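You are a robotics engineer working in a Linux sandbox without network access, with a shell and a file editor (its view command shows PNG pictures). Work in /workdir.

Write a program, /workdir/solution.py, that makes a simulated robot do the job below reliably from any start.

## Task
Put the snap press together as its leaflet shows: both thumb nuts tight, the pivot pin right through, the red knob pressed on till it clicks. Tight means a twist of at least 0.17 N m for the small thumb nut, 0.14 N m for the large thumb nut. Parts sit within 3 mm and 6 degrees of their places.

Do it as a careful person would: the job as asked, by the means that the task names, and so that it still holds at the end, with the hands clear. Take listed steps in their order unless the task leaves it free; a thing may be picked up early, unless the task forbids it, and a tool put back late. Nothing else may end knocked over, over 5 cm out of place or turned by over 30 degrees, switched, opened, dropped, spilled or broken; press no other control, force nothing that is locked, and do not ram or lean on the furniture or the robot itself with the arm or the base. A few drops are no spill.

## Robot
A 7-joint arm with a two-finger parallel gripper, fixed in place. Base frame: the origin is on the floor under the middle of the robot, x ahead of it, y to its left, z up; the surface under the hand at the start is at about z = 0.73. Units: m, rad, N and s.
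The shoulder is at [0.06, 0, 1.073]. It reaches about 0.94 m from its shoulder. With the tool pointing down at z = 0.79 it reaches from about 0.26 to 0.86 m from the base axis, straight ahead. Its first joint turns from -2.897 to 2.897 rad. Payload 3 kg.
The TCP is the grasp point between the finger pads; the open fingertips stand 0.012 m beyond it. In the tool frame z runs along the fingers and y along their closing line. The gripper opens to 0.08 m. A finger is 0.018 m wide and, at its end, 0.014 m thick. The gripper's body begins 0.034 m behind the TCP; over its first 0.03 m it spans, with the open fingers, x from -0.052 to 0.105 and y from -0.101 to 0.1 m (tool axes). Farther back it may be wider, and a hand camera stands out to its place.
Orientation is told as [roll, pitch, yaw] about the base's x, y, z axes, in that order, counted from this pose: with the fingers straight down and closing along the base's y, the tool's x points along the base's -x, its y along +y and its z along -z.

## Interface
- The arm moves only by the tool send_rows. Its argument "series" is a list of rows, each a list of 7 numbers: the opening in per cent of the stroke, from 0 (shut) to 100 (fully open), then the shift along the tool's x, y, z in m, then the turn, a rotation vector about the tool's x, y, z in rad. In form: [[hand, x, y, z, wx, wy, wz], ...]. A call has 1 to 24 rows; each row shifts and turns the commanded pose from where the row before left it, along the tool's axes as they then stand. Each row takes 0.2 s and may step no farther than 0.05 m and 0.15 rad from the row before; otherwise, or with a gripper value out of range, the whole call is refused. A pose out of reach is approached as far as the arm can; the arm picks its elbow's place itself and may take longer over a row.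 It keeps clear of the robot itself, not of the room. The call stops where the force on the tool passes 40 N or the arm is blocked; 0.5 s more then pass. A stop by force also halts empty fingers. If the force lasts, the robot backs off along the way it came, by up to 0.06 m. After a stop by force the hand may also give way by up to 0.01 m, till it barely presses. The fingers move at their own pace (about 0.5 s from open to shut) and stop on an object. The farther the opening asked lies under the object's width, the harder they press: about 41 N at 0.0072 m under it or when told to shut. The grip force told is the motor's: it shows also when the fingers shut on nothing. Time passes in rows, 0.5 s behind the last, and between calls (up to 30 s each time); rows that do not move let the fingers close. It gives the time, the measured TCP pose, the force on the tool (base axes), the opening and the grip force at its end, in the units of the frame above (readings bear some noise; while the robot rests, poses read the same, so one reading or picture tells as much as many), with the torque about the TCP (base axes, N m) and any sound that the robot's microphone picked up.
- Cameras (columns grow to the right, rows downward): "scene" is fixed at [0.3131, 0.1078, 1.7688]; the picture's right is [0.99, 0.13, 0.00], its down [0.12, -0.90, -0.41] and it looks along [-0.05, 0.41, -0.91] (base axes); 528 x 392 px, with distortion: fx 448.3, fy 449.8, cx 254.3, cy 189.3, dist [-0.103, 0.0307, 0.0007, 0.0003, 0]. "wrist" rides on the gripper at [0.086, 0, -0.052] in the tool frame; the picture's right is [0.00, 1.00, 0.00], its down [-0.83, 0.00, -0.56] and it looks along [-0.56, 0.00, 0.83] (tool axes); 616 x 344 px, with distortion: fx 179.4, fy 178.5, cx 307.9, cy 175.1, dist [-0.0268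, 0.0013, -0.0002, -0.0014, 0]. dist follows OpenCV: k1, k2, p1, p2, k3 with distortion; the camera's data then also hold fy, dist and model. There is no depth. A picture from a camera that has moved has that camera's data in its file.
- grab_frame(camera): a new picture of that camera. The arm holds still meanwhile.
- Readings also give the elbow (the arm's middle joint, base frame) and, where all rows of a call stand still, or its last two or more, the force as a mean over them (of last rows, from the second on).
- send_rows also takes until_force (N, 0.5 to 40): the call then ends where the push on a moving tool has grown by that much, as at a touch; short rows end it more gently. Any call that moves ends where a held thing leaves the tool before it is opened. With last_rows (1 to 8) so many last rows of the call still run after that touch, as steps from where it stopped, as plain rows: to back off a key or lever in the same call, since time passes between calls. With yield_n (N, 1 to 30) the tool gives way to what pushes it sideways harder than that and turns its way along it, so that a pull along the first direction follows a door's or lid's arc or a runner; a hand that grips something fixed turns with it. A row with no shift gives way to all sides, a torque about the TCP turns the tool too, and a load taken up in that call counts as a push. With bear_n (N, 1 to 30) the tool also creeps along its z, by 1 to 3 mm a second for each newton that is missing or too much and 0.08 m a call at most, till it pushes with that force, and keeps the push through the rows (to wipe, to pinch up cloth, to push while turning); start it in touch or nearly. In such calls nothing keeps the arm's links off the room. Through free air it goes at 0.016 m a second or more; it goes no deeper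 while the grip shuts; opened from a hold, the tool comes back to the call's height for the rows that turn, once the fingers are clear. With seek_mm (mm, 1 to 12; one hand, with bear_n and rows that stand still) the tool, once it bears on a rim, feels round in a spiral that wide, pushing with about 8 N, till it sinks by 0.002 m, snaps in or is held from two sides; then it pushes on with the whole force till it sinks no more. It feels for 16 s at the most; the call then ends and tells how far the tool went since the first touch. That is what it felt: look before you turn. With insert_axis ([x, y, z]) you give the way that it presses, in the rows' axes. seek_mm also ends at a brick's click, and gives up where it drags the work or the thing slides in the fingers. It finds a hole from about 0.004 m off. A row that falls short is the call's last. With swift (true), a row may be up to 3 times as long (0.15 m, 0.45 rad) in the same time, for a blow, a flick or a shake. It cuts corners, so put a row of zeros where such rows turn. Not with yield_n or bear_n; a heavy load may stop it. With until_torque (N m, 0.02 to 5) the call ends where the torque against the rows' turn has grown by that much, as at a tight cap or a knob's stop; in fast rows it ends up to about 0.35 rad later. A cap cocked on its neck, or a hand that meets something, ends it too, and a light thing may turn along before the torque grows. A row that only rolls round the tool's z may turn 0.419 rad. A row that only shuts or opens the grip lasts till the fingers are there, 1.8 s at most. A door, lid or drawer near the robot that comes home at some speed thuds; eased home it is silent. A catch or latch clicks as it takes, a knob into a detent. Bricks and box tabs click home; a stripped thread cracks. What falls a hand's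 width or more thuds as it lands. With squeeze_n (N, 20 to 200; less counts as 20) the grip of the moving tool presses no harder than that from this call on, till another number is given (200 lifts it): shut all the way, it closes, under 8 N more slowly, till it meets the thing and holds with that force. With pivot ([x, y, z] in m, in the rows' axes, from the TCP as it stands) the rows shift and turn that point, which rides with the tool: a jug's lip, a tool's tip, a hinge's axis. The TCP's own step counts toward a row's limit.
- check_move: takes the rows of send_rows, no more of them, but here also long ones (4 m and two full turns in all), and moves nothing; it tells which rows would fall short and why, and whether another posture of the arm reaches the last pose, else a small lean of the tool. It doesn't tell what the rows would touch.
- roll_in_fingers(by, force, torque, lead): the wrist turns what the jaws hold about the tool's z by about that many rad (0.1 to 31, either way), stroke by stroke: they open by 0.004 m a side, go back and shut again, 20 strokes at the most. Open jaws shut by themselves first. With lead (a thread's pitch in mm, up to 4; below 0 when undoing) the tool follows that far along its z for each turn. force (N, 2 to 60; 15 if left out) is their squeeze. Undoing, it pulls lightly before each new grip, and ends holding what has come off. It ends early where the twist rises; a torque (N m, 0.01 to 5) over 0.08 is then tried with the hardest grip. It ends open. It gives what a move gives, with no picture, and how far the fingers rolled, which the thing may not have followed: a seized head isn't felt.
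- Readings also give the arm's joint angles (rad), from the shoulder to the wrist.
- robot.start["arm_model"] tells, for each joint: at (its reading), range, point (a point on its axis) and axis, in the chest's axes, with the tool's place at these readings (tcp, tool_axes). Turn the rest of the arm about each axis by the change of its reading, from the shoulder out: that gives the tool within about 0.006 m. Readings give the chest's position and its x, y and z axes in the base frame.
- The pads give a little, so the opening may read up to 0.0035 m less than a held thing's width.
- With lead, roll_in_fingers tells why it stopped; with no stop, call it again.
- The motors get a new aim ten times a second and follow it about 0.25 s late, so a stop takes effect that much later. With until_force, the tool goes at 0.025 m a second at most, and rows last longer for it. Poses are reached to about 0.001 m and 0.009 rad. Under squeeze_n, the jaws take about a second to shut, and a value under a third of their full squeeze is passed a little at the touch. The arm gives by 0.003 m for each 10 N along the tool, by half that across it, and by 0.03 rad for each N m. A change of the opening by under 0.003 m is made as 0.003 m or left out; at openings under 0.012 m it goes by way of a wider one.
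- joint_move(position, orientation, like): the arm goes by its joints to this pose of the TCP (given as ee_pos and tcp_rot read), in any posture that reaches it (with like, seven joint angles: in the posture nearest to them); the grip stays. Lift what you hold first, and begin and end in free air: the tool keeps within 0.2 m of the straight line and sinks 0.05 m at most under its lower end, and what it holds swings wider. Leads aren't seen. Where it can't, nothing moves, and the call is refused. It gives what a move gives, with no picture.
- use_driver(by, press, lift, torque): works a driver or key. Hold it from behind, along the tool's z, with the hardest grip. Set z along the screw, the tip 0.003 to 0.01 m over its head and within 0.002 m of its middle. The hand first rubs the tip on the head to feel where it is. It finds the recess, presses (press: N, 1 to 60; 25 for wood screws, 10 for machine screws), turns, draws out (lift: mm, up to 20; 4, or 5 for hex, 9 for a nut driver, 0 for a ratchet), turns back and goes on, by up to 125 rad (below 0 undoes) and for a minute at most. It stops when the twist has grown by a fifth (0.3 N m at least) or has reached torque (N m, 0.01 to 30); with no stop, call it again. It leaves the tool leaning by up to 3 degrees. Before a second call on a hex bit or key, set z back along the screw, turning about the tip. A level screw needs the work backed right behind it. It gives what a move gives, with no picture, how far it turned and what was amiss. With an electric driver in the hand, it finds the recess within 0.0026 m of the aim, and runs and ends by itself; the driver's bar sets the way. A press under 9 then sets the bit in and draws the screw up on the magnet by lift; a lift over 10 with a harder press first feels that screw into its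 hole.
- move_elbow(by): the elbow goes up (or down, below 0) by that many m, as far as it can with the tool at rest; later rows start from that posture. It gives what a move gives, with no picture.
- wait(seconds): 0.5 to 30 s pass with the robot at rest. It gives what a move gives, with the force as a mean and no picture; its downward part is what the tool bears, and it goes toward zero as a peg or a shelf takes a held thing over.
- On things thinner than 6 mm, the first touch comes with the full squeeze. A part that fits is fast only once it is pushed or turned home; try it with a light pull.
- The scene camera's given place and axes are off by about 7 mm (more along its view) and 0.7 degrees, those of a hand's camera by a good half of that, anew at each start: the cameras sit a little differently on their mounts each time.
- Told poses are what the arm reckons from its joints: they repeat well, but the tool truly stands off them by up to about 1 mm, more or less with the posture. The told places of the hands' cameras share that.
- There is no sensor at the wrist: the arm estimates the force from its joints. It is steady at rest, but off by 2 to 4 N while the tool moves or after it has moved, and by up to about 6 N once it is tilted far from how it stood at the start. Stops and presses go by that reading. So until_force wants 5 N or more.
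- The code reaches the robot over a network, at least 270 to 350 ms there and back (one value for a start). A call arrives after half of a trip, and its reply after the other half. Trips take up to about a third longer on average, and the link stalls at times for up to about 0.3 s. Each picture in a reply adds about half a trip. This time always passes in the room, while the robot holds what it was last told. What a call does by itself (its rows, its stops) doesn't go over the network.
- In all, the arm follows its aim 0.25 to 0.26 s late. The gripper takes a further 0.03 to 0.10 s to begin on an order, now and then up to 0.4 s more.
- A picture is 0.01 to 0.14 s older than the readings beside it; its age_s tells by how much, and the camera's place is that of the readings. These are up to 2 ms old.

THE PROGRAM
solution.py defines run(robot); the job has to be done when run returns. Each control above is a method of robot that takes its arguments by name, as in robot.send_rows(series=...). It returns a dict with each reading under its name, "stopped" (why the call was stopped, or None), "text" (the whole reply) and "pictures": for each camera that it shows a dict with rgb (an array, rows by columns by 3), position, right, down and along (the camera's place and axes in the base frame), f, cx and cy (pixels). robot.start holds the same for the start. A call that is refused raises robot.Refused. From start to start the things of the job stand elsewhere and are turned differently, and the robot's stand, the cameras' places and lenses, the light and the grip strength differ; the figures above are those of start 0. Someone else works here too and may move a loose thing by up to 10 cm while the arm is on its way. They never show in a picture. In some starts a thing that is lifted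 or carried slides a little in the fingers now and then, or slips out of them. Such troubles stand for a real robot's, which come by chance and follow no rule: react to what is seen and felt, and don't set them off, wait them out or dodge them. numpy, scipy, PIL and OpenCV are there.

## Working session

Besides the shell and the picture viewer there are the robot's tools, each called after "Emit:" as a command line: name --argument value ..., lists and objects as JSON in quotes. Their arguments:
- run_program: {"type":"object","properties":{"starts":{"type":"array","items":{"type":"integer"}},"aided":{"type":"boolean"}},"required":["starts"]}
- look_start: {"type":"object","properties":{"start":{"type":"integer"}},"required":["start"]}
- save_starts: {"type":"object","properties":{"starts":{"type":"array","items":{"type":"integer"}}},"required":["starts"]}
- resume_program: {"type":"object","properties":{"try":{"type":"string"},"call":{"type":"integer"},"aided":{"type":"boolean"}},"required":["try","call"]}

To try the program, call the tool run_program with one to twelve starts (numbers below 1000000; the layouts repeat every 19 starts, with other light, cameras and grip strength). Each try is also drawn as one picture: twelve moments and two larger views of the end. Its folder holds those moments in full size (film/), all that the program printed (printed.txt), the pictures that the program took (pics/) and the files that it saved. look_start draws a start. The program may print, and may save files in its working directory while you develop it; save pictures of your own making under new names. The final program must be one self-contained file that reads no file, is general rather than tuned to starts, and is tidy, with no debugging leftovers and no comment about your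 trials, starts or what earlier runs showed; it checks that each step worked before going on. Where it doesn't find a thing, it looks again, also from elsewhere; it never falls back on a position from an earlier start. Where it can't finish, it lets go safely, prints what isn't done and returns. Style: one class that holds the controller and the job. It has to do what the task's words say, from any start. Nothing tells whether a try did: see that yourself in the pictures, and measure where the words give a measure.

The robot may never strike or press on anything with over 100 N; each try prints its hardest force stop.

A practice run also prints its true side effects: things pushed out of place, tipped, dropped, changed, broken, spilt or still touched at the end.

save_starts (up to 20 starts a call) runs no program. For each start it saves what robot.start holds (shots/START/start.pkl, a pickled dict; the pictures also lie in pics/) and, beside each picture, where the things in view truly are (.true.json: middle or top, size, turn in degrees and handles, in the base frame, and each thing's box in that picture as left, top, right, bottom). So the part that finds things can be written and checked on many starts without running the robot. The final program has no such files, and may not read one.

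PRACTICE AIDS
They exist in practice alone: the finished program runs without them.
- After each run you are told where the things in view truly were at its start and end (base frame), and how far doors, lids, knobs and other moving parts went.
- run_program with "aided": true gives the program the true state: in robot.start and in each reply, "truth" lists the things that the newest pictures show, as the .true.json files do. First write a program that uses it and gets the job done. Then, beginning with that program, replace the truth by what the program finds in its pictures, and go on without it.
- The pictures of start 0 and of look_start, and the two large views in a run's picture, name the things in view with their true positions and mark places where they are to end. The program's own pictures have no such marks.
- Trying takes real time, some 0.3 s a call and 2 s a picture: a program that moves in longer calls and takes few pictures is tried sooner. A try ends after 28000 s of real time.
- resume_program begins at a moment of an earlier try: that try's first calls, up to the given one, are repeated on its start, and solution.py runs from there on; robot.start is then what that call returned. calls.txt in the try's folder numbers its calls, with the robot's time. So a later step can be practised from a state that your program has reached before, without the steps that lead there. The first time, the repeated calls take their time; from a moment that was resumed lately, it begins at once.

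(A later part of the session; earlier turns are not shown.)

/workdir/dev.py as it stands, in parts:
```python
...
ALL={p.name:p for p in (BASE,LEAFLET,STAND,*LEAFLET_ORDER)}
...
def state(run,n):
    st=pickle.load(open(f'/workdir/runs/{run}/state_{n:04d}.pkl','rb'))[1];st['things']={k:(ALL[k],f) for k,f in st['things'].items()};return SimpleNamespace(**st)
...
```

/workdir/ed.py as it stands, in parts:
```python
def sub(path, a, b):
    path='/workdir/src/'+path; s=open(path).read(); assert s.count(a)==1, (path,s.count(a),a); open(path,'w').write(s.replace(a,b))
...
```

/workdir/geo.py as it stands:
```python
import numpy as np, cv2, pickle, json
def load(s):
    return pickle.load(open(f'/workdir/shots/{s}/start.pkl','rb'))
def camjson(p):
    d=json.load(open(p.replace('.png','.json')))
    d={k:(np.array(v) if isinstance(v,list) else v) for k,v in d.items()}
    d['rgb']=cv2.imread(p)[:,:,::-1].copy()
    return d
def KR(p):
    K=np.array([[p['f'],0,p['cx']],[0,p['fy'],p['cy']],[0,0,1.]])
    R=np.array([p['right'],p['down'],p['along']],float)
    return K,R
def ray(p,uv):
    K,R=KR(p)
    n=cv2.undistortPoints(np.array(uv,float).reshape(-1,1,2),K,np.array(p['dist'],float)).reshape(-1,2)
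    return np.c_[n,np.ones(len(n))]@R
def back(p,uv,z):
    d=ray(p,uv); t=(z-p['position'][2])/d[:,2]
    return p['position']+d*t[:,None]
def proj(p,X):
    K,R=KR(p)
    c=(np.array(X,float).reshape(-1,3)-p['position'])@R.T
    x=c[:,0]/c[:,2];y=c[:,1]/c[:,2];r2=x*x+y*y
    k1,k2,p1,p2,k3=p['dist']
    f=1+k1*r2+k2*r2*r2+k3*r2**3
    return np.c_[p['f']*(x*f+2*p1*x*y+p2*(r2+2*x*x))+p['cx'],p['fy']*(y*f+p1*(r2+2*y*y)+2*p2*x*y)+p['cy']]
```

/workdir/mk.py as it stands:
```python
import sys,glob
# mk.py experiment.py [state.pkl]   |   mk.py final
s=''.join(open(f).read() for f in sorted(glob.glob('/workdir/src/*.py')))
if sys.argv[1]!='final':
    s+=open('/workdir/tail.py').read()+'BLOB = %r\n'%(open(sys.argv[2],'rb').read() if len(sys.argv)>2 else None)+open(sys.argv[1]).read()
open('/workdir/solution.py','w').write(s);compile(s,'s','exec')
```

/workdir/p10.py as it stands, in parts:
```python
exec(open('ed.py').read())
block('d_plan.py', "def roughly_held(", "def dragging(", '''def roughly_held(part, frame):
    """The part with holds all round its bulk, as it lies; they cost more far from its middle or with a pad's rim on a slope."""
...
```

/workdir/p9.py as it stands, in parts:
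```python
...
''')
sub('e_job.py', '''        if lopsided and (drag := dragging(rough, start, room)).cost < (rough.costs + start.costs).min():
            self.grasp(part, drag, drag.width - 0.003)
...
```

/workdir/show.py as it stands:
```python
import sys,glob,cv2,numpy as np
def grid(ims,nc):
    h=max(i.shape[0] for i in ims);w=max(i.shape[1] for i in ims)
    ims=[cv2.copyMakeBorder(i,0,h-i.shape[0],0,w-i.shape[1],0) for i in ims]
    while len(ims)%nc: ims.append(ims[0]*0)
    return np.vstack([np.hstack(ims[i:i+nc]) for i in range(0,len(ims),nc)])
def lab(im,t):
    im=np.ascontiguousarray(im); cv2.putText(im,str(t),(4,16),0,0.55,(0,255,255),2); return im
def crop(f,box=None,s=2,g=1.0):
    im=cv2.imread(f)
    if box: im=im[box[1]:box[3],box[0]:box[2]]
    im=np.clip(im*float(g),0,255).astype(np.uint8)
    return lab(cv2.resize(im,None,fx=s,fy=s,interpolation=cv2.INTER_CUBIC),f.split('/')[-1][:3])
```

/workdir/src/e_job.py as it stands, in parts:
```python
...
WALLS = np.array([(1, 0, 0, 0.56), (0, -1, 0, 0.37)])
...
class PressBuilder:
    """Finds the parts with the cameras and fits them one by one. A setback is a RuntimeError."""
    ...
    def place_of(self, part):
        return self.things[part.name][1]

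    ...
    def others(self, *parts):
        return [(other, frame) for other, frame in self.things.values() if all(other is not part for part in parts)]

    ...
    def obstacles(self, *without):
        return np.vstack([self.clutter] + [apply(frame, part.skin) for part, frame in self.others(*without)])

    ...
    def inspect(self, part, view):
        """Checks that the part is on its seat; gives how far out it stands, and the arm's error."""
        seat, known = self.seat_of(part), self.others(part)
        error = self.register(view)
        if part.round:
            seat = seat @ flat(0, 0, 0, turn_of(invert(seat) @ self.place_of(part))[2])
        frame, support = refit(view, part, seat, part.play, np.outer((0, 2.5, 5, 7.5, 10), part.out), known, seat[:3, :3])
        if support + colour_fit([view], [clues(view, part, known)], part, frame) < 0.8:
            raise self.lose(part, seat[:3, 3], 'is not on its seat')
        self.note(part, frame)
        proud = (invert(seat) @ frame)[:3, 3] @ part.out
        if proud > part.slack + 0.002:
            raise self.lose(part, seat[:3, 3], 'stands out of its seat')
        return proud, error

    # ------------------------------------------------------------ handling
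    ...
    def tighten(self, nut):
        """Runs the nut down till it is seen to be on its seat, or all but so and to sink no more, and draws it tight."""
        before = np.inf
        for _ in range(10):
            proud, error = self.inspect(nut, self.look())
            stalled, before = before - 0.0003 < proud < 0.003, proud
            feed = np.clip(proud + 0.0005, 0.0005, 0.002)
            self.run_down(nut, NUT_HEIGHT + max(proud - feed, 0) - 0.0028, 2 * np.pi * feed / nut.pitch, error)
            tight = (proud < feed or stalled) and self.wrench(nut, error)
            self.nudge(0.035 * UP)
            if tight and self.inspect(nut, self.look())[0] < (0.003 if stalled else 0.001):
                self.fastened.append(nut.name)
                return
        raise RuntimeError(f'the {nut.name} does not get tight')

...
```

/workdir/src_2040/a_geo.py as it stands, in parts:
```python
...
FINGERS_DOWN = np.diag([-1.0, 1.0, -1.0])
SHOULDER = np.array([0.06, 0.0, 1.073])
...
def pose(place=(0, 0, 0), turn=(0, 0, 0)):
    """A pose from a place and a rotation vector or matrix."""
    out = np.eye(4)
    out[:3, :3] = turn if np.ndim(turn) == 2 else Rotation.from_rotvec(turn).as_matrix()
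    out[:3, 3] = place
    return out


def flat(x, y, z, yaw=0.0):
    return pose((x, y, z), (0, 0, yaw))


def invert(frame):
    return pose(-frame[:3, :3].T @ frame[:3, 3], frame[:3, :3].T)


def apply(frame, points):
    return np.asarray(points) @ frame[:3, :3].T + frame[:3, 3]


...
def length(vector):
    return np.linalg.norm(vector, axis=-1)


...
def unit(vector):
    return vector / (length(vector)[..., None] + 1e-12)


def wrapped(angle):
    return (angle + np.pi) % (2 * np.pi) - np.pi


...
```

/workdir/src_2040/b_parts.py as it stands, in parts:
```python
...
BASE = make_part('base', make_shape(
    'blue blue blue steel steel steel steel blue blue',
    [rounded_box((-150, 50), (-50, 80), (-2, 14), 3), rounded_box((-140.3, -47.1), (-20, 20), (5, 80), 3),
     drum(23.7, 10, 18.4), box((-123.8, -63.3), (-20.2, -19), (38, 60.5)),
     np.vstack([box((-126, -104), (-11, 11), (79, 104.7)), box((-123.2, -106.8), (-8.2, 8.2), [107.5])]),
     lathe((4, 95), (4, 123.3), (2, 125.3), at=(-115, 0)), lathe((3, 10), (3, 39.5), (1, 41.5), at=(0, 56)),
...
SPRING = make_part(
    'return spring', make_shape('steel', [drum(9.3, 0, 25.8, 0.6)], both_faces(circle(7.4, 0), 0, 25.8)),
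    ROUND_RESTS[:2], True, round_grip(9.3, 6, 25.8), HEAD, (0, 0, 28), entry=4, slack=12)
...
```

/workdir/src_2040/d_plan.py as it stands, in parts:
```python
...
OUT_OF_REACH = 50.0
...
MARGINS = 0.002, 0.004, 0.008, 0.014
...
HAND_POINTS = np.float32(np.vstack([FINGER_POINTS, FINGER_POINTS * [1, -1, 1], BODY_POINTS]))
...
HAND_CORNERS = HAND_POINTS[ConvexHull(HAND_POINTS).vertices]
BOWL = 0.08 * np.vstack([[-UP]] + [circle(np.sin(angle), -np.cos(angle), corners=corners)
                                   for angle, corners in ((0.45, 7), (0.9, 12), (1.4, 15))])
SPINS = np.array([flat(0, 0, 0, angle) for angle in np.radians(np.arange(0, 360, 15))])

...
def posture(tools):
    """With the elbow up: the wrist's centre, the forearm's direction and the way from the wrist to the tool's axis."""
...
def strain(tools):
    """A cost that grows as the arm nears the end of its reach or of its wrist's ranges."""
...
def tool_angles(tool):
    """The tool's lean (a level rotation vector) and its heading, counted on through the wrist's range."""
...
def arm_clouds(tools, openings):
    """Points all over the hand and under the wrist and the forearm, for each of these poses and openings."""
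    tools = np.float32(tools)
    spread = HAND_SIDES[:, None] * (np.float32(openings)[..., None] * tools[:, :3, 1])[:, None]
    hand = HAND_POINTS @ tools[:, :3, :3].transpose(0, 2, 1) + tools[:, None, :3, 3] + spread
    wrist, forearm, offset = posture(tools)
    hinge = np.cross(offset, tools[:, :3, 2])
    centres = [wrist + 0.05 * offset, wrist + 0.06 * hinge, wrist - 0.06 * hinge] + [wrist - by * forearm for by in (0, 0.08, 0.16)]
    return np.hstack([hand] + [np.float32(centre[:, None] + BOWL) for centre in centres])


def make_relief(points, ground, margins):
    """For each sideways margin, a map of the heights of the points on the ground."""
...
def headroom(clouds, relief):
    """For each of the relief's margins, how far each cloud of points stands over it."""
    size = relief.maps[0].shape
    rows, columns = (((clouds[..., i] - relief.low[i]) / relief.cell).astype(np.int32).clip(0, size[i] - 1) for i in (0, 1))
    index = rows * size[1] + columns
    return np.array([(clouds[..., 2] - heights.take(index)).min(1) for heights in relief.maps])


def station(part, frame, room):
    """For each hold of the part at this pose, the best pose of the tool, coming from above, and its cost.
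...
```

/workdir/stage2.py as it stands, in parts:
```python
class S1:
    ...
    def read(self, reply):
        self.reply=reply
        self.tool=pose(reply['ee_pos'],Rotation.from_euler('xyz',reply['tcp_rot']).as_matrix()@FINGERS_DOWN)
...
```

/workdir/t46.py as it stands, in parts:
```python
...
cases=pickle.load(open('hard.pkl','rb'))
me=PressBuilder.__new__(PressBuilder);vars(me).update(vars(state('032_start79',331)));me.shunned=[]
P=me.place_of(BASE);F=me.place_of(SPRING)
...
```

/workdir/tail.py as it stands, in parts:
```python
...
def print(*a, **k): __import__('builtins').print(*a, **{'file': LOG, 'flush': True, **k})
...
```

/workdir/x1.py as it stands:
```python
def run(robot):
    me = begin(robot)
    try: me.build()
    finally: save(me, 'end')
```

```bash
cd /workdir && cat > e1.py <<'E'
exec(open('ed.py').read())
sub('e_job.py',"gives how far out it stands, and the arm's error.","gives how far out it stands, and the arm's sideways error.")
sub('e_job.py',"        return proud, error\n","        return proud, error * [1, 1, 0]\n")
sub('e_job.py',"max(proud - feed, 0) - 0.0028,","max(proud - feed, 0) - 0.003,")
E
python3 e1.py; ls -d runs/*start41; grep -hE 'search return|rummage return|^Setback|^== (fetch|park)' runs/*start41/log.txt | cut -c1-130 | sed -n 1,16p; tail -3 /tmp/bash_jobs.1000/e3dbf7531a27/stdout | head -c 1200
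```

```text
runs/025_start41
    search return spring 2.25 [-194.63   55.35   -0.53][-0.  -0.  45.1] 0.4s
Setback: the return spring is not where it was
    search return spring 2.27 [-223.29  130.34   -0.59][-0.  -0.  45.1] 0.6s
    rummage return spring 2.22 [-223.45  130.33   25.14][-65.4 166.8   0.2] 6.2s
== fetch return spring state 322
Setback: the return spring lies where the hand cannot get at it
    search return spring 2.35 [-223.19  130.77   -0.61][-0.  -0.  45.1] 1.5s
    rummage return spring 2.19 [-223.45  130.85   -1.02][-1.2  1.3 42. ] 6.1s
== fetch return spring state 334
Setback: the return spring lies where the hand cannot get at it
    search return spring 2.36 [-223.31  130.65   -0.63][-0.  -0.  45.1] 0.8s
    rummage return spring 2.24 [-223.4   131.84   -1.52][ 0.6 -0.9 43. ] 6.8s
== fetch return spring state 346
Setback: the return spring lies where the hand cannot get at it
    search return spring 2.28 [-223.24  130.41   -0.63][-0.  -0.  45.1] 1.1s
    rummage return spring 2.17 [-223.17  131.66   -1.78][ 0.1 -1.3 31.7] 6.8s
31 large thumb nut [  66. -181.] 64.0; 34 die holder [-167. -196.] 74.0; 35 large thumb nut [ -22. -191.] 51.0; 35 pivot pin [208.  45.] 162.0; 36 palm knob [ -21. -170.] 71.0; 38 return spring [152.  99.] 67.0; 41 return spring [-193.   55.] 81.0; 59 press lever [ 148. -112.] 1.0; 60 palm knob [ 202. -117.] 65.0; 68 return spring [  79. -118.] 69.0; 70 lower die [-222. -143.] 87.0; 78 pivot pin [ 291. -315.] 17.0; 79 return spring [-195.   54.] 61.0; 81 die holder [-19. 109.] 30.0; 85 large thumb nut [  87. -163.] 74.0; 92 lower die [ 59. -72.] 78.0; 92 press lever [157. 112.] 0.0; 2082 46 Counter({'pivot pin': 14, 'press lever': 12, 'press head': 6, 'return spring': 5, 'press ram': 4, 'die holder': 3, 'palm knob': 2}) Counter({16: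 13, 3: 7, 17: 7, 13: 4, 4: 3, 6: 3, 14: 3, 7: 2, 1: 1, 5: 1, 10: 1, 15: 1})
```

```bash
cd /workdir && cat > t50.py <<'E'
exec(open('dev.py').read())
me=PressBuilder.__new__(PressBuilder);vars(me).update(vars(state('032_start79',331)));me.shunned=[]
P=me.place_of(BASE);F=me.place_of(SPRING);part=SPRING
tools=((F@SPINS)[None]@part.holds[:,None]).reshape(-1,4,4);hc=np.repeat(part.costs,len(SPINS))
ok=(strain(tools)<OUT_OF_REACH)&(-tools[:,2,2]>0.4)
tools,hc=tools[ok],hc[ok];print(len(tools))
cl=arm_clouds(tools,np.full(len(tools),.0286));nh=len(HAND_POINTS)
res={}
for p,f in me.others(SPRING):
    r=make_relief(apply(f,p.skin),me.ground,MARGINS[:1])
    res[p.name]=(headroom(cl[:,:nh],r)[0],headroom(cl[:,nh:],r)[0])
hand=np.min([v[0] for v in res.values()],0);arm=np.min([v[1] for v in res.values()],0)
for i in np.argsort(-np.minimum(hand,0.002)*10-arm)[:14]:
    l,h=tool_angles(invert(P)@tools[i]);print(np.degrees(length(l)).round(),np.degrees(wrapped(h)).round(),hc[i],strain(tools[i:i+1]).round(1),(hand[i]*1000).round(),(arm[i]*1000).round(),[(k,round(v[0][i]*1000),round(v[1][i]*1000)) for k,v in res.items() if min(v[0][i],v[1][i])<0.0007][:3])
E
python3 t50.py
```

```text
385
20.0 -75.0 0.25 [1.9] 13.0 -28.0 [('press head', 13, -28)]
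20.0 -75.0 0.05 [2.5] 10.0 -31.0 [('press head', 10, -31), ('large thumb nut', 10, -9)]
20.0 -90.0 1.6 [1.4] 18.0 -36.0 [('press head', 18, -36)]
20.0 -90.0 0.7 [1.7] 16.0 -38.0 [('press head', 16, -38)]
20.0 -90.0 0.25 [2.3] 13.0 -41.0 [('press head', 13, -41)]
25.0 -90.0 0.7 [0.4] 13.0 -49.0 [('press head', 15, -49)]
25.0 -90.0 0.25 [0.5] 11.0 -52.0 [('press head', 12, -52)]
25.0 -90.0 0.05 [0.6] 8.0 -55.0 [('base', 9, 0), ('press head', 9, -55), ('large thumb nut', 8, -2)]
25.0 -90.0 0.0 [0.7] 5.0 -57.0 [('base', 7, -2), ('press head', 7, -57), ('large thumb nut', 5, -4)]
20.0 -75.0 1.6 [1.2] -9.0 -23.0 [('press head', 9, -23), ('large thumb nut', -9, 7)]
25.0 -90.0 1.6 [0.3] -8.0 -47.0 [('base', -8, 7), ('press head', 9, -47)]
20.0 -75.0 0.7 [1.4] -11.0 -25.0 [('press head', 7, -25), ('large thumb nut', -11, -4)]
25.0 -75.0 1.6 [0.4] -18.0 -32.0 [('base', -10, 25), ('press head', 0, -32), ('large thumb nut', -18, 4)]
25.0 -75.0 0.7 [0.4] -19.0 -62.0 [('base', -10, 21), ('press head', -2, -62), ('large thumb nut', -19, 2)]
```

View /workdir/runs/032_start79/film.png

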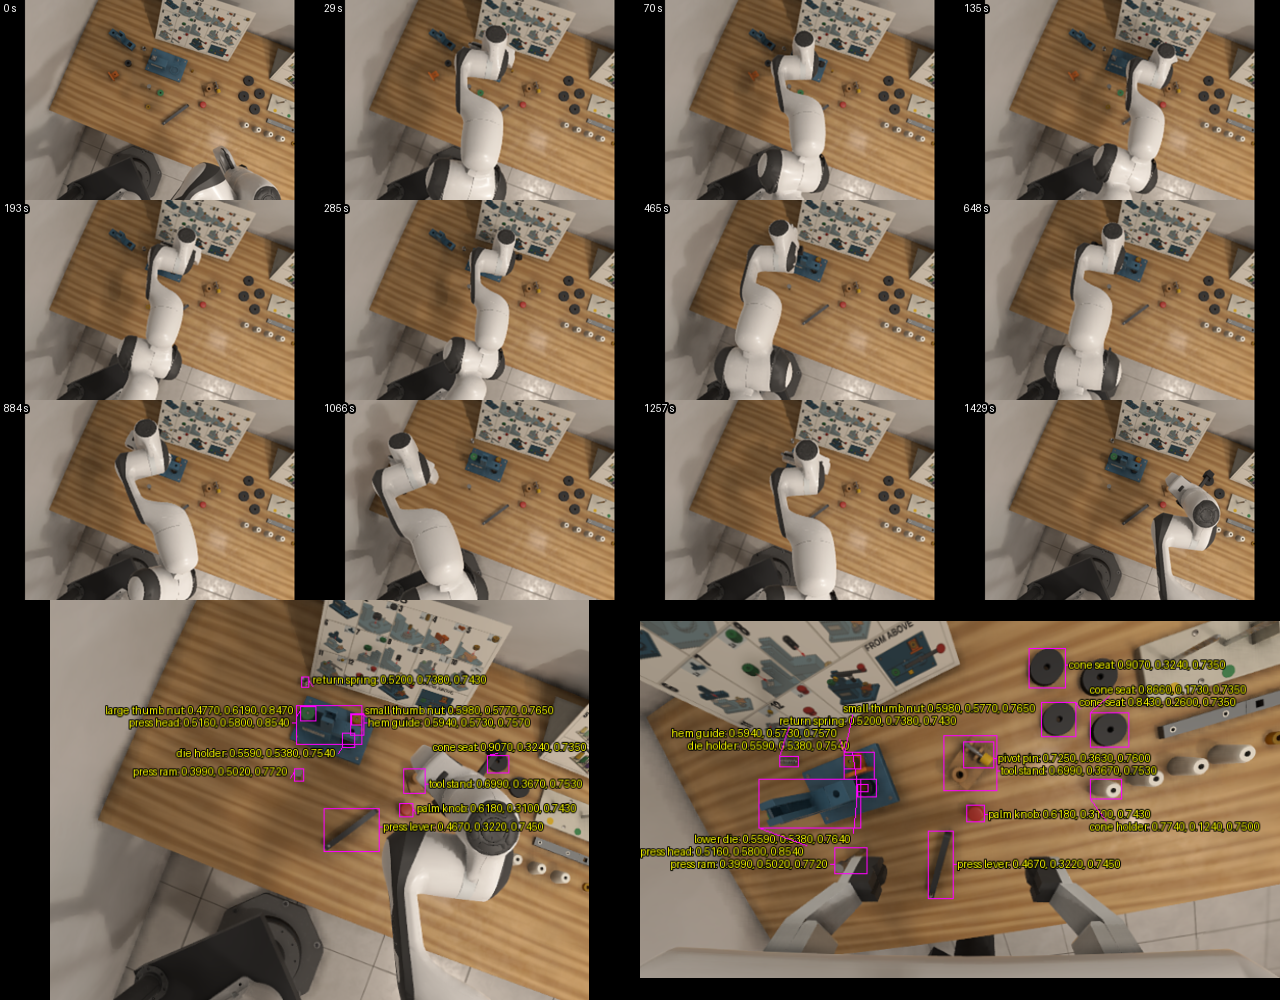

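```bash
cd /workdir && cat > t51.py <<'E'
exec(open('dev.py').read())
am=pickle.load(open('shots/0/start.pkl','rb'))['arm_model']
J=am['joints'] if isinstance(am,dict) and 'joints' in am else am
print(J if not isinstance(J,list) else [(np.round(j['point'],3),np.round(j['axis'],2),j['at']) for j in J])
E
python3 t51.py | cut -c1-1500
```

```text
{'at': [0.16773, -0.45134, 0.01571, 2.62271, 0.0082, 0.96883, 0.17645], 'range': [[-2.86234, 2.86234], [-1.72788, 1.72788], [-2.86234, 2.86234], [0.10472, 3.03687], [-2.86234, 2.86234], [-0.57596, 3.12414], [-3.64774, 2.07694]], 'point': [[0.06, 0.0, 0.0], [0.06, 0.0, 0.0], [-0.0759, -0.023, 0.2844], [-0.0029, -0.0093, 0.3203], [0.3547, 0.0554, 0.1714], [0.3547, 0.0554, 0.1714], [0.4415, 0.0709, 0.0645]], 'axis': [[0.0, 0.0, 1.0], [-0.1669, 0.986, 0.0], [-0.43, -0.0728, 0.8999], [-0.1808, 0.9835, -0.0068], [0.8121, 0.1453, -0.5652], [-0.1762, 0.9844, -0.0001], [0.0013, 0.0001, -1.0]], 'slides': [False, False, False, False, False, False, False], 'tcp': [0.4416, 0.0709, -0.0355], 'tool_axes': [[-1.0, -0.0008, -0.0013], [-0.0008, 1.0, 0.0001], [0.0013, 0.0001, -1.0]]}
```

```bash
cd /workdir && cat > t51.py <<'E'
exec(open('dev.py').read())
am=pickle.load(open('shots/0/start.pkl','rb'))['arm_model']
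def fk(q):
    M=np.eye(4);out=[]
    for p,a,q0,qi in zip(am['point'],am['axis'],am['at'],q):
        M=M@pose(p,unit(np.array(a))*(qi-q0))@pose(-np.array(p));out.append(M)
    return out
rows=[]
for d in sorted(glob.glob('runs/02[4-7]_*')+glob.glob('runs/03[24]_*')):
    if not os.path.exists(d+'/joints.txt'): continue
    for l in open(d+'/joints.txt').readlines()[::3]:
        w=np.array(l.split()[:14],float)
        if w[3]>0.86: continue
        T=pose(w[1:4],Rotation.from_euler('xyz',w[4:7]).as_matrix()@FINGERS_DOWN);M=fk(w[7:14])
        W=apply(M[4],am['point'][5])+[0,0,1.073];H=M[4][:3,:3]@am['axis'][5];Fd=M[3][:3,:3]@am['axis'][4]
        wr,fo,of=posture(T);h=np.cross(of,T[:3,2])
        rows.append([(W-wr)@h*1000,(W-wr)[2]*1000,np.degrees(np.arccos(np.clip(H@h,-1,1))),np.degrees(np.arccos(Fd@fo)),(H-h)[2]*100,(Fd-fo)@h*100,length(wr-SHOULDER),np.degrees(np.arccos(-T[2,2])),int(d.split('start')[1]),w[0]])
r=np.array(rows);print(len(r))
for q in (0,0.5,5,50,95,99.5,100): print(q,np.percentile(r[:,:8],q,axis=0))
m=r[:,7]>15;print(m.sum())
for q in (0,5,50,95,100): print(q,np.percentile(r[m,:8],q,axis=0))
m=r[:,6]>.68;print(m.sum())
for q in (0,5,50,95,100): print(q,np.percentile(r[m,:8],q,axis=0))
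E
python3 t51.py | cut -c1-200
```

```text
3178
0 [-59.66 -25.79   0.      nan -22.69 -46.76   0.31    nan]
0.5 [-44.6   -6.56   0.      nan  -8.89 -28.9    0.36    nan]
5 [-26.38  -1.6    0.      nan  -3.17 -15.7    0.43    nan]
50 [-3.46 -0.03  5.44   nan -0.01  2.97  0.61   nan]
95 [22.22  0.96 19.67   nan  2.18 20.14  0.71   nan]
99.5 [36.45  4.43 32.53   nan  6.18 29.62  0.71   nan]
100 [59.68  8.55 42.84   nan 14.67 38.39  0.72   nan]
183
0 [-59.66 -25.79   0.      nan -22.69 -37.03   0.31  15.01]
5 [-29.36  -7.7    0.71    nan  -8.84 -16.47   0.41  15.01]
50 [-3.5   0.26  7.5    nan -2.07  2.63  0.64 20.  ]
95 [18.21  4.96 22.     nan  6.11 17.05  0.71 50.28]
100 [47.61  8.55 42.84   nan 14.67 36.44  0.71 61.54]
521
0 [-24.07  -8.31   0.      nan  -9.48 -16.3    0.68   0.  ]
5 [-20.15  -1.14   0.      nan  -5.57  -3.41   0.68   0.  ]
50 [-4.04  0.08  2.82   nan -0.04  3.84  0.71  0.26]
95 [ 3.15  1.41 13.05   nan  0.55 17.56  0.71 21.  ]
100 [15.25  6.11 15.67   nan  4.86 23.69  0.72 46.59]/workdir/t51.py:17: RuntimeWarning: invalid value encountered in arccos
  rows.append([(W-wr)@h*1000,(W-wr)[2]*1000,np.degrees(np.arccos(np.clip(H@h,-1,1))),np.degrees(np.arccos(Fd@fo)),(H-h)[2]*100,(Fd-fo)@h*100,length(wr-SHOULDER),np.degrees(np.arccos(-T[2,2])),int(d.split('start')[1]),w[0]])
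```

```bash
cd /workdir && cat > e1.py <<'E'
exec(open('ed.py').read())
sub('d_plan.py',"""    hinge = np.cross(offset, tools[:, :3, 2])
    centres = [wrist + 0.05 * offset, wrist + 0.06 * hinge, wrist - 0.06 * hinge] + [wrist - by * forearm for by in (0, 0.08, 0.16)]
""","""    left = np.cross(offset, tools[:, :3, 2])
    centres = [wrist + 0.05 * offset] + [wrist + aside * left - back * forearm for aside, back in FOREARM]
""")
sub('d_plan.py',"SPINS = np.array(","FOREARM = (0.06, 0), (-0.02, 0), (0.04, 0.08), (0, 0.08), (0, 0.16)\nSPINS = np.array(")
E
python3 e1.py; python3 t50.py | head -6; cat > t52.py <<'E'
exec(open('dev.py').read())
cases=pickle.load(open('hard.pkl','rb'))
me=PressBuilder.__new__(PressBuilder);vars(me).update(vars(state('032_start79',331)));me.shunned=[]
P=me.place_of(BASE);F=me.place_of(SPRING)
real=[(3,SPRING.name,F,me.obstacles(SPRING),me.ground,P),(3,SPRING.name,P@flat(-.170,.114,0),me.obstacles(SPRING),me.ground,P)]
out=[]
for s,name,F,obs,g,P in real+cases:
    part=ALL[name]
    room=SimpleNamespace(walls=(WALLS@invert(P)).T,shunned=[],**vars(make_relief(obs,g,MARGINS)))
    c=(part.costs+station(part,F,room).costs).min()
    if c<50: print(s,name,(apply(invert(P),apply(F,part.middle))[:2]*1000).round(),round(c,1))
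E
python3 t52.py
```

```text
385
20.0 -90.0 1.6 [1.4] 18.0 2.0 []
20.0 -90.0 0.7 [1.7] 16.0 -0.0 [('large thumb nut', 16, 0)]
20.0 -90.0 0.25 [2.3] 13.0 -3.0 [('press head', 13, -1), ('large thumb nut', 13, -3)]
20.0 -75.0 0.25 [1.9] 13.0 -9.0 [('press head', 13, -9), ('large thumb nut', 13, -7)]
20.0 -75.0 0.05 [2.5] 10.0 -12.0 [('press head', 10, -12), ('large thumb nut', 10, -10)]
3 return spring [-157.  103.] 4.9
10 return spring [-136.  136.] 2.9
```

```bash
cd /workdir && cat > e1.py <<'E'
exec(open('ed.py').read())
sub('d_plan.py',"FOREARM = (0.06, 0), (-0.02, 0), (0.04, 0.08), (0, 0.08), (0, 0.16)","FOREARM = (0.07, 0), (-0.03, 0), (0.02, 0), (0.05, 0.08), (-0.01, 0.08), (0, 0.16)")
sub('d_plan.py',"BOWL = 0.08 *","BOWL = 0.07 *")
E
python3 e1.py; python3 t50.py | head -6; python3 t52.py; python3 mk.py x1.py runs/032_start79/state_0331.pkl
```

```text
385
20.0 -90.0 1.6 [1.4] 18.0 11.0 []
20.0 -90.0 0.7 [1.7] 16.0 9.0 []
20.0 -90.0 0.25 [2.3] 13.0 6.0 []
20.0 -75.0 0.05 [2.5] 10.0 -6.0 [('press head', 10, -6)]
20.0 -75.0 0.25 [1.9] 13.0 -21.0 [('press head', 13, -21)]
3 return spring [-157.  103.] 4.3
10 return spring [-136.  136.] 3.2
```

Emit:
resume_program --try "032_start79" --call 331

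```text
start 79: the program ran to its end; ended at 1019 s after 125 calls; force stops 0; side effects: none; picture: runs/036_start79/film.png
truly, at the start (base frame, m): die holder middle [0.349, 0.675, 0.74], turned 163.0 degrees; lower die middle [0.646, 0.496, 0.741], turned -35.0 degrees; hem guide middle [0.256, 0.648, 0.743], turned -79.0 degrees; press head middle [0.371, 0.811, 0.774], turned 119.0 degrees; return spring middle [0.46, 0.714, 0.743], turned 149.0 degrees; press ram middle [0.399, 0.502, 0.772], turned -33.0 degrees; press lever middle [0.467, 0.322, 0.745], turned -168.0 degrees; pivot pin middle [0.725, 0.363, 0.76], turned -10.0 degrees; small thumb nut middle [0.353, 0.416, 0.739], turned -83.0 degrees; large thumb nut middle [0.442, 0.457, 0.739], turned 149.0 degrees; palm knob middle [0.618, 0.31, 0.743], turned 45.0 degrees; cone holder middle [0.774, 0.124, 0.75], turned -45.0 degrees
truly, at the end (base frame, m): die holder middle [0.559, 0.538, 0.754], turned -167.0 degrees; lower die middle [0.559, 0.538, 0.764], turned -20.0 degrees; press head middle [0.516, 0.58, 0.855], turned -45.0 degrees; return spring middle [0.559, 0.538, 0.85], turned -89.0 degrees; press ram middle [0.559, 0.537, 0.833], turned -18.0 degrees; press lever middle [0.57, 0.525, 0.889], turned -45.0 degrees; pivot pin middle [0.513, 0.574, 0.886], turned -45.0 degrees; small thumb nut middle [0.598, 0.577, 0.765], turned 94.0 degrees; large thumb nut middle [0.477, 0.619, 0.847], turned -31.0 degrees; palm knob middle [0.622, 0.473, 0.905], turned 77.0 degrees; tool stand middle [0.699, 0.367, 0.753], turned -10.0 degrees; snap press leaflet middle [0.76, 0.677, 0.863], turned -42.0 degrees; cone seat middle [0.843, 0.26, 0.735], turned -45.0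 degrees; cone seat middle [0.907, 0.324, 0.735], turned -45.0 degrees
```

```bash
cd /workdir && sed -n 1,36p runs/036_start79/log.txt | cut -c1-150; tail -3 runs/036_start79/log.txt | cut -c1-100
```

```text
== fit return spring state 331
 plan return spring: cost 4.76 w19 hold [-3.7  -3.7  30.28] goal [  0.15  -0.22 107.99][  0.   -0.  165.2] lean 20 heading -60 (0.5s)
 parking return spring: cost 4.84 w19 hold [-3.7  -3.7  30.28] goal [-240.   -240.     -0.15][ -0.    0.1 -29.9] lean 20 heading -255 (1.5s)
  #332 t795 24  p=[-140.96   89.66  145.17] F=[-0.2  0.4 -0.6] Tz=0.13 w=28.8/0  
  #333 t796 5  p=[-157.16   97.79   69.4 ] F=[-2.8 -0.7 -1.2] Tz=-0.03 w=28.8/0  
    fit return spring s=0.70 d(tool)=[0.57 0.25 0.19] r=[-0. -0. -0.] -> [-156.76  103.56   -0.21][ 0.1  0.1 45.1]
    colour 0.96
    track return spring
  #336 t799 1  p=[-156.34   98.23   55.2 ] F=[-2.  -1.  -0.5] Tz=0.00 w=28.8/0  
  #337 t802 7 {'until_force': 7} p=[-157.24   98.23   29.4 ] F=[-2.6 -0.6 -1.4] Tz=-0.09 w=28.8/0  
    advance -> -0.7
    fit return spring s=0.69 d(tool)=[ 0.05 -0.04  0.04] r=[ 0. -0.  0.] -> [-156.8   103.62   -0.23][ 0.1  0.1 45.1]
    colour 0.88
    track return spring
  #340 t805 3  p=[-156.81   98.38   29.5 ] F=[-2.8 -0.9 -1.5] Tz=-0.09 w=18.1/30  
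  #341 t806 3  p=[-156.69   98.58   59.3 ] F=[-2.1 -0.8 -2. ] Tz=0.01 w=18.1/30  
  #342 t812 24  p=[-64.06  43.57 208.61] F=[-2.2 -0.8 -1.1] Tz=-0.07 w=18.1/30  
  #343 t816 17  p=[  4.02   2.17 167.27] F=[-0.3 -0.6  0. ] Tz=0.01 w=18.1/30  
    refit return spring s=0.77 d=[-0.02  0.1  -0.21] r=[0. 0. 0.] -> [ -0.41  -0.58 137.23][  0.2   0.  165. ] 0.3s
    register 0.79 [ 0.4 -0.6  0. ]
    fit press head s=0.81 d(tool)=[-0.03  0.97  0.12] r=[ 0.1 -0.  -0. ] -> [-0.31  0.67 79.93][-0.  -0.1  0.2]
  #346 t820 2  p=[  5.05   2.25 147.36] F=[-2.  -0.1  0.3] Tz=0.03 w=18.1/30  
    refit return spring s=0.67 d=[-0.02  0.18 -0.05] r=[0. 0. 0.] -> [  0.32  -0.3  117.46][ -0.1   0.  165.3] 0.3s
    register 0.74 [ 0.3 -0.4 -0.2]
    fit press head s=0.86 d(tool)=[0.04 0.94 0.28] r=[ 0.1 -0.  -0.1] -> [-0.41  0.67 79.79][-0.  -0.   0.3]
  #349 t823 1  p=[  4.47   2.68 143.86] F=[-1.4 -0.3 -0.2] Tz=0.05 w=18.1/30  
  #350 t826 10 {'until_force': 8} p=[  4.39   3.03 136.46] F=[-2.  -0.5  1.4] Tz=0.05 w=18.1/30 stopped in row 9: TOUCH 
    advance -> -0.7
  #351 t827 3  p=[  4.39   2.75 135.96] F=[-1.6 -0.6 -0.3] Tz=0.10 w=28.1/0  
  #352 t829 3  p=[  4.45   2.6  170.56] F=[-0.6 -0.5  0. ] Tz=0.05 w=28.1/0  
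    register 0.79 [ 0.2 -0.5 -0.1]
    refit return spring s=0.66 d=[ 1.18 -0.23 -0.05] r=[-0.  0.  0.] -> [ -0.94   0.3  107.95][  0.   -0.1 165.3] 0.3s
    colour 0.91
    seat return spring
    inspect -> -0.0
== fit press ram state 354
  #456 t1019 6  p=[ 88.49   0.19 299.01] F=[-2.2 -0.6 -1. ] Tz=0.12 w=42.3/0  
The press is put together.
== end state 456
```

```bash
cd /workdir && python3 mk.py x1.py
```

```text
(no output)
```

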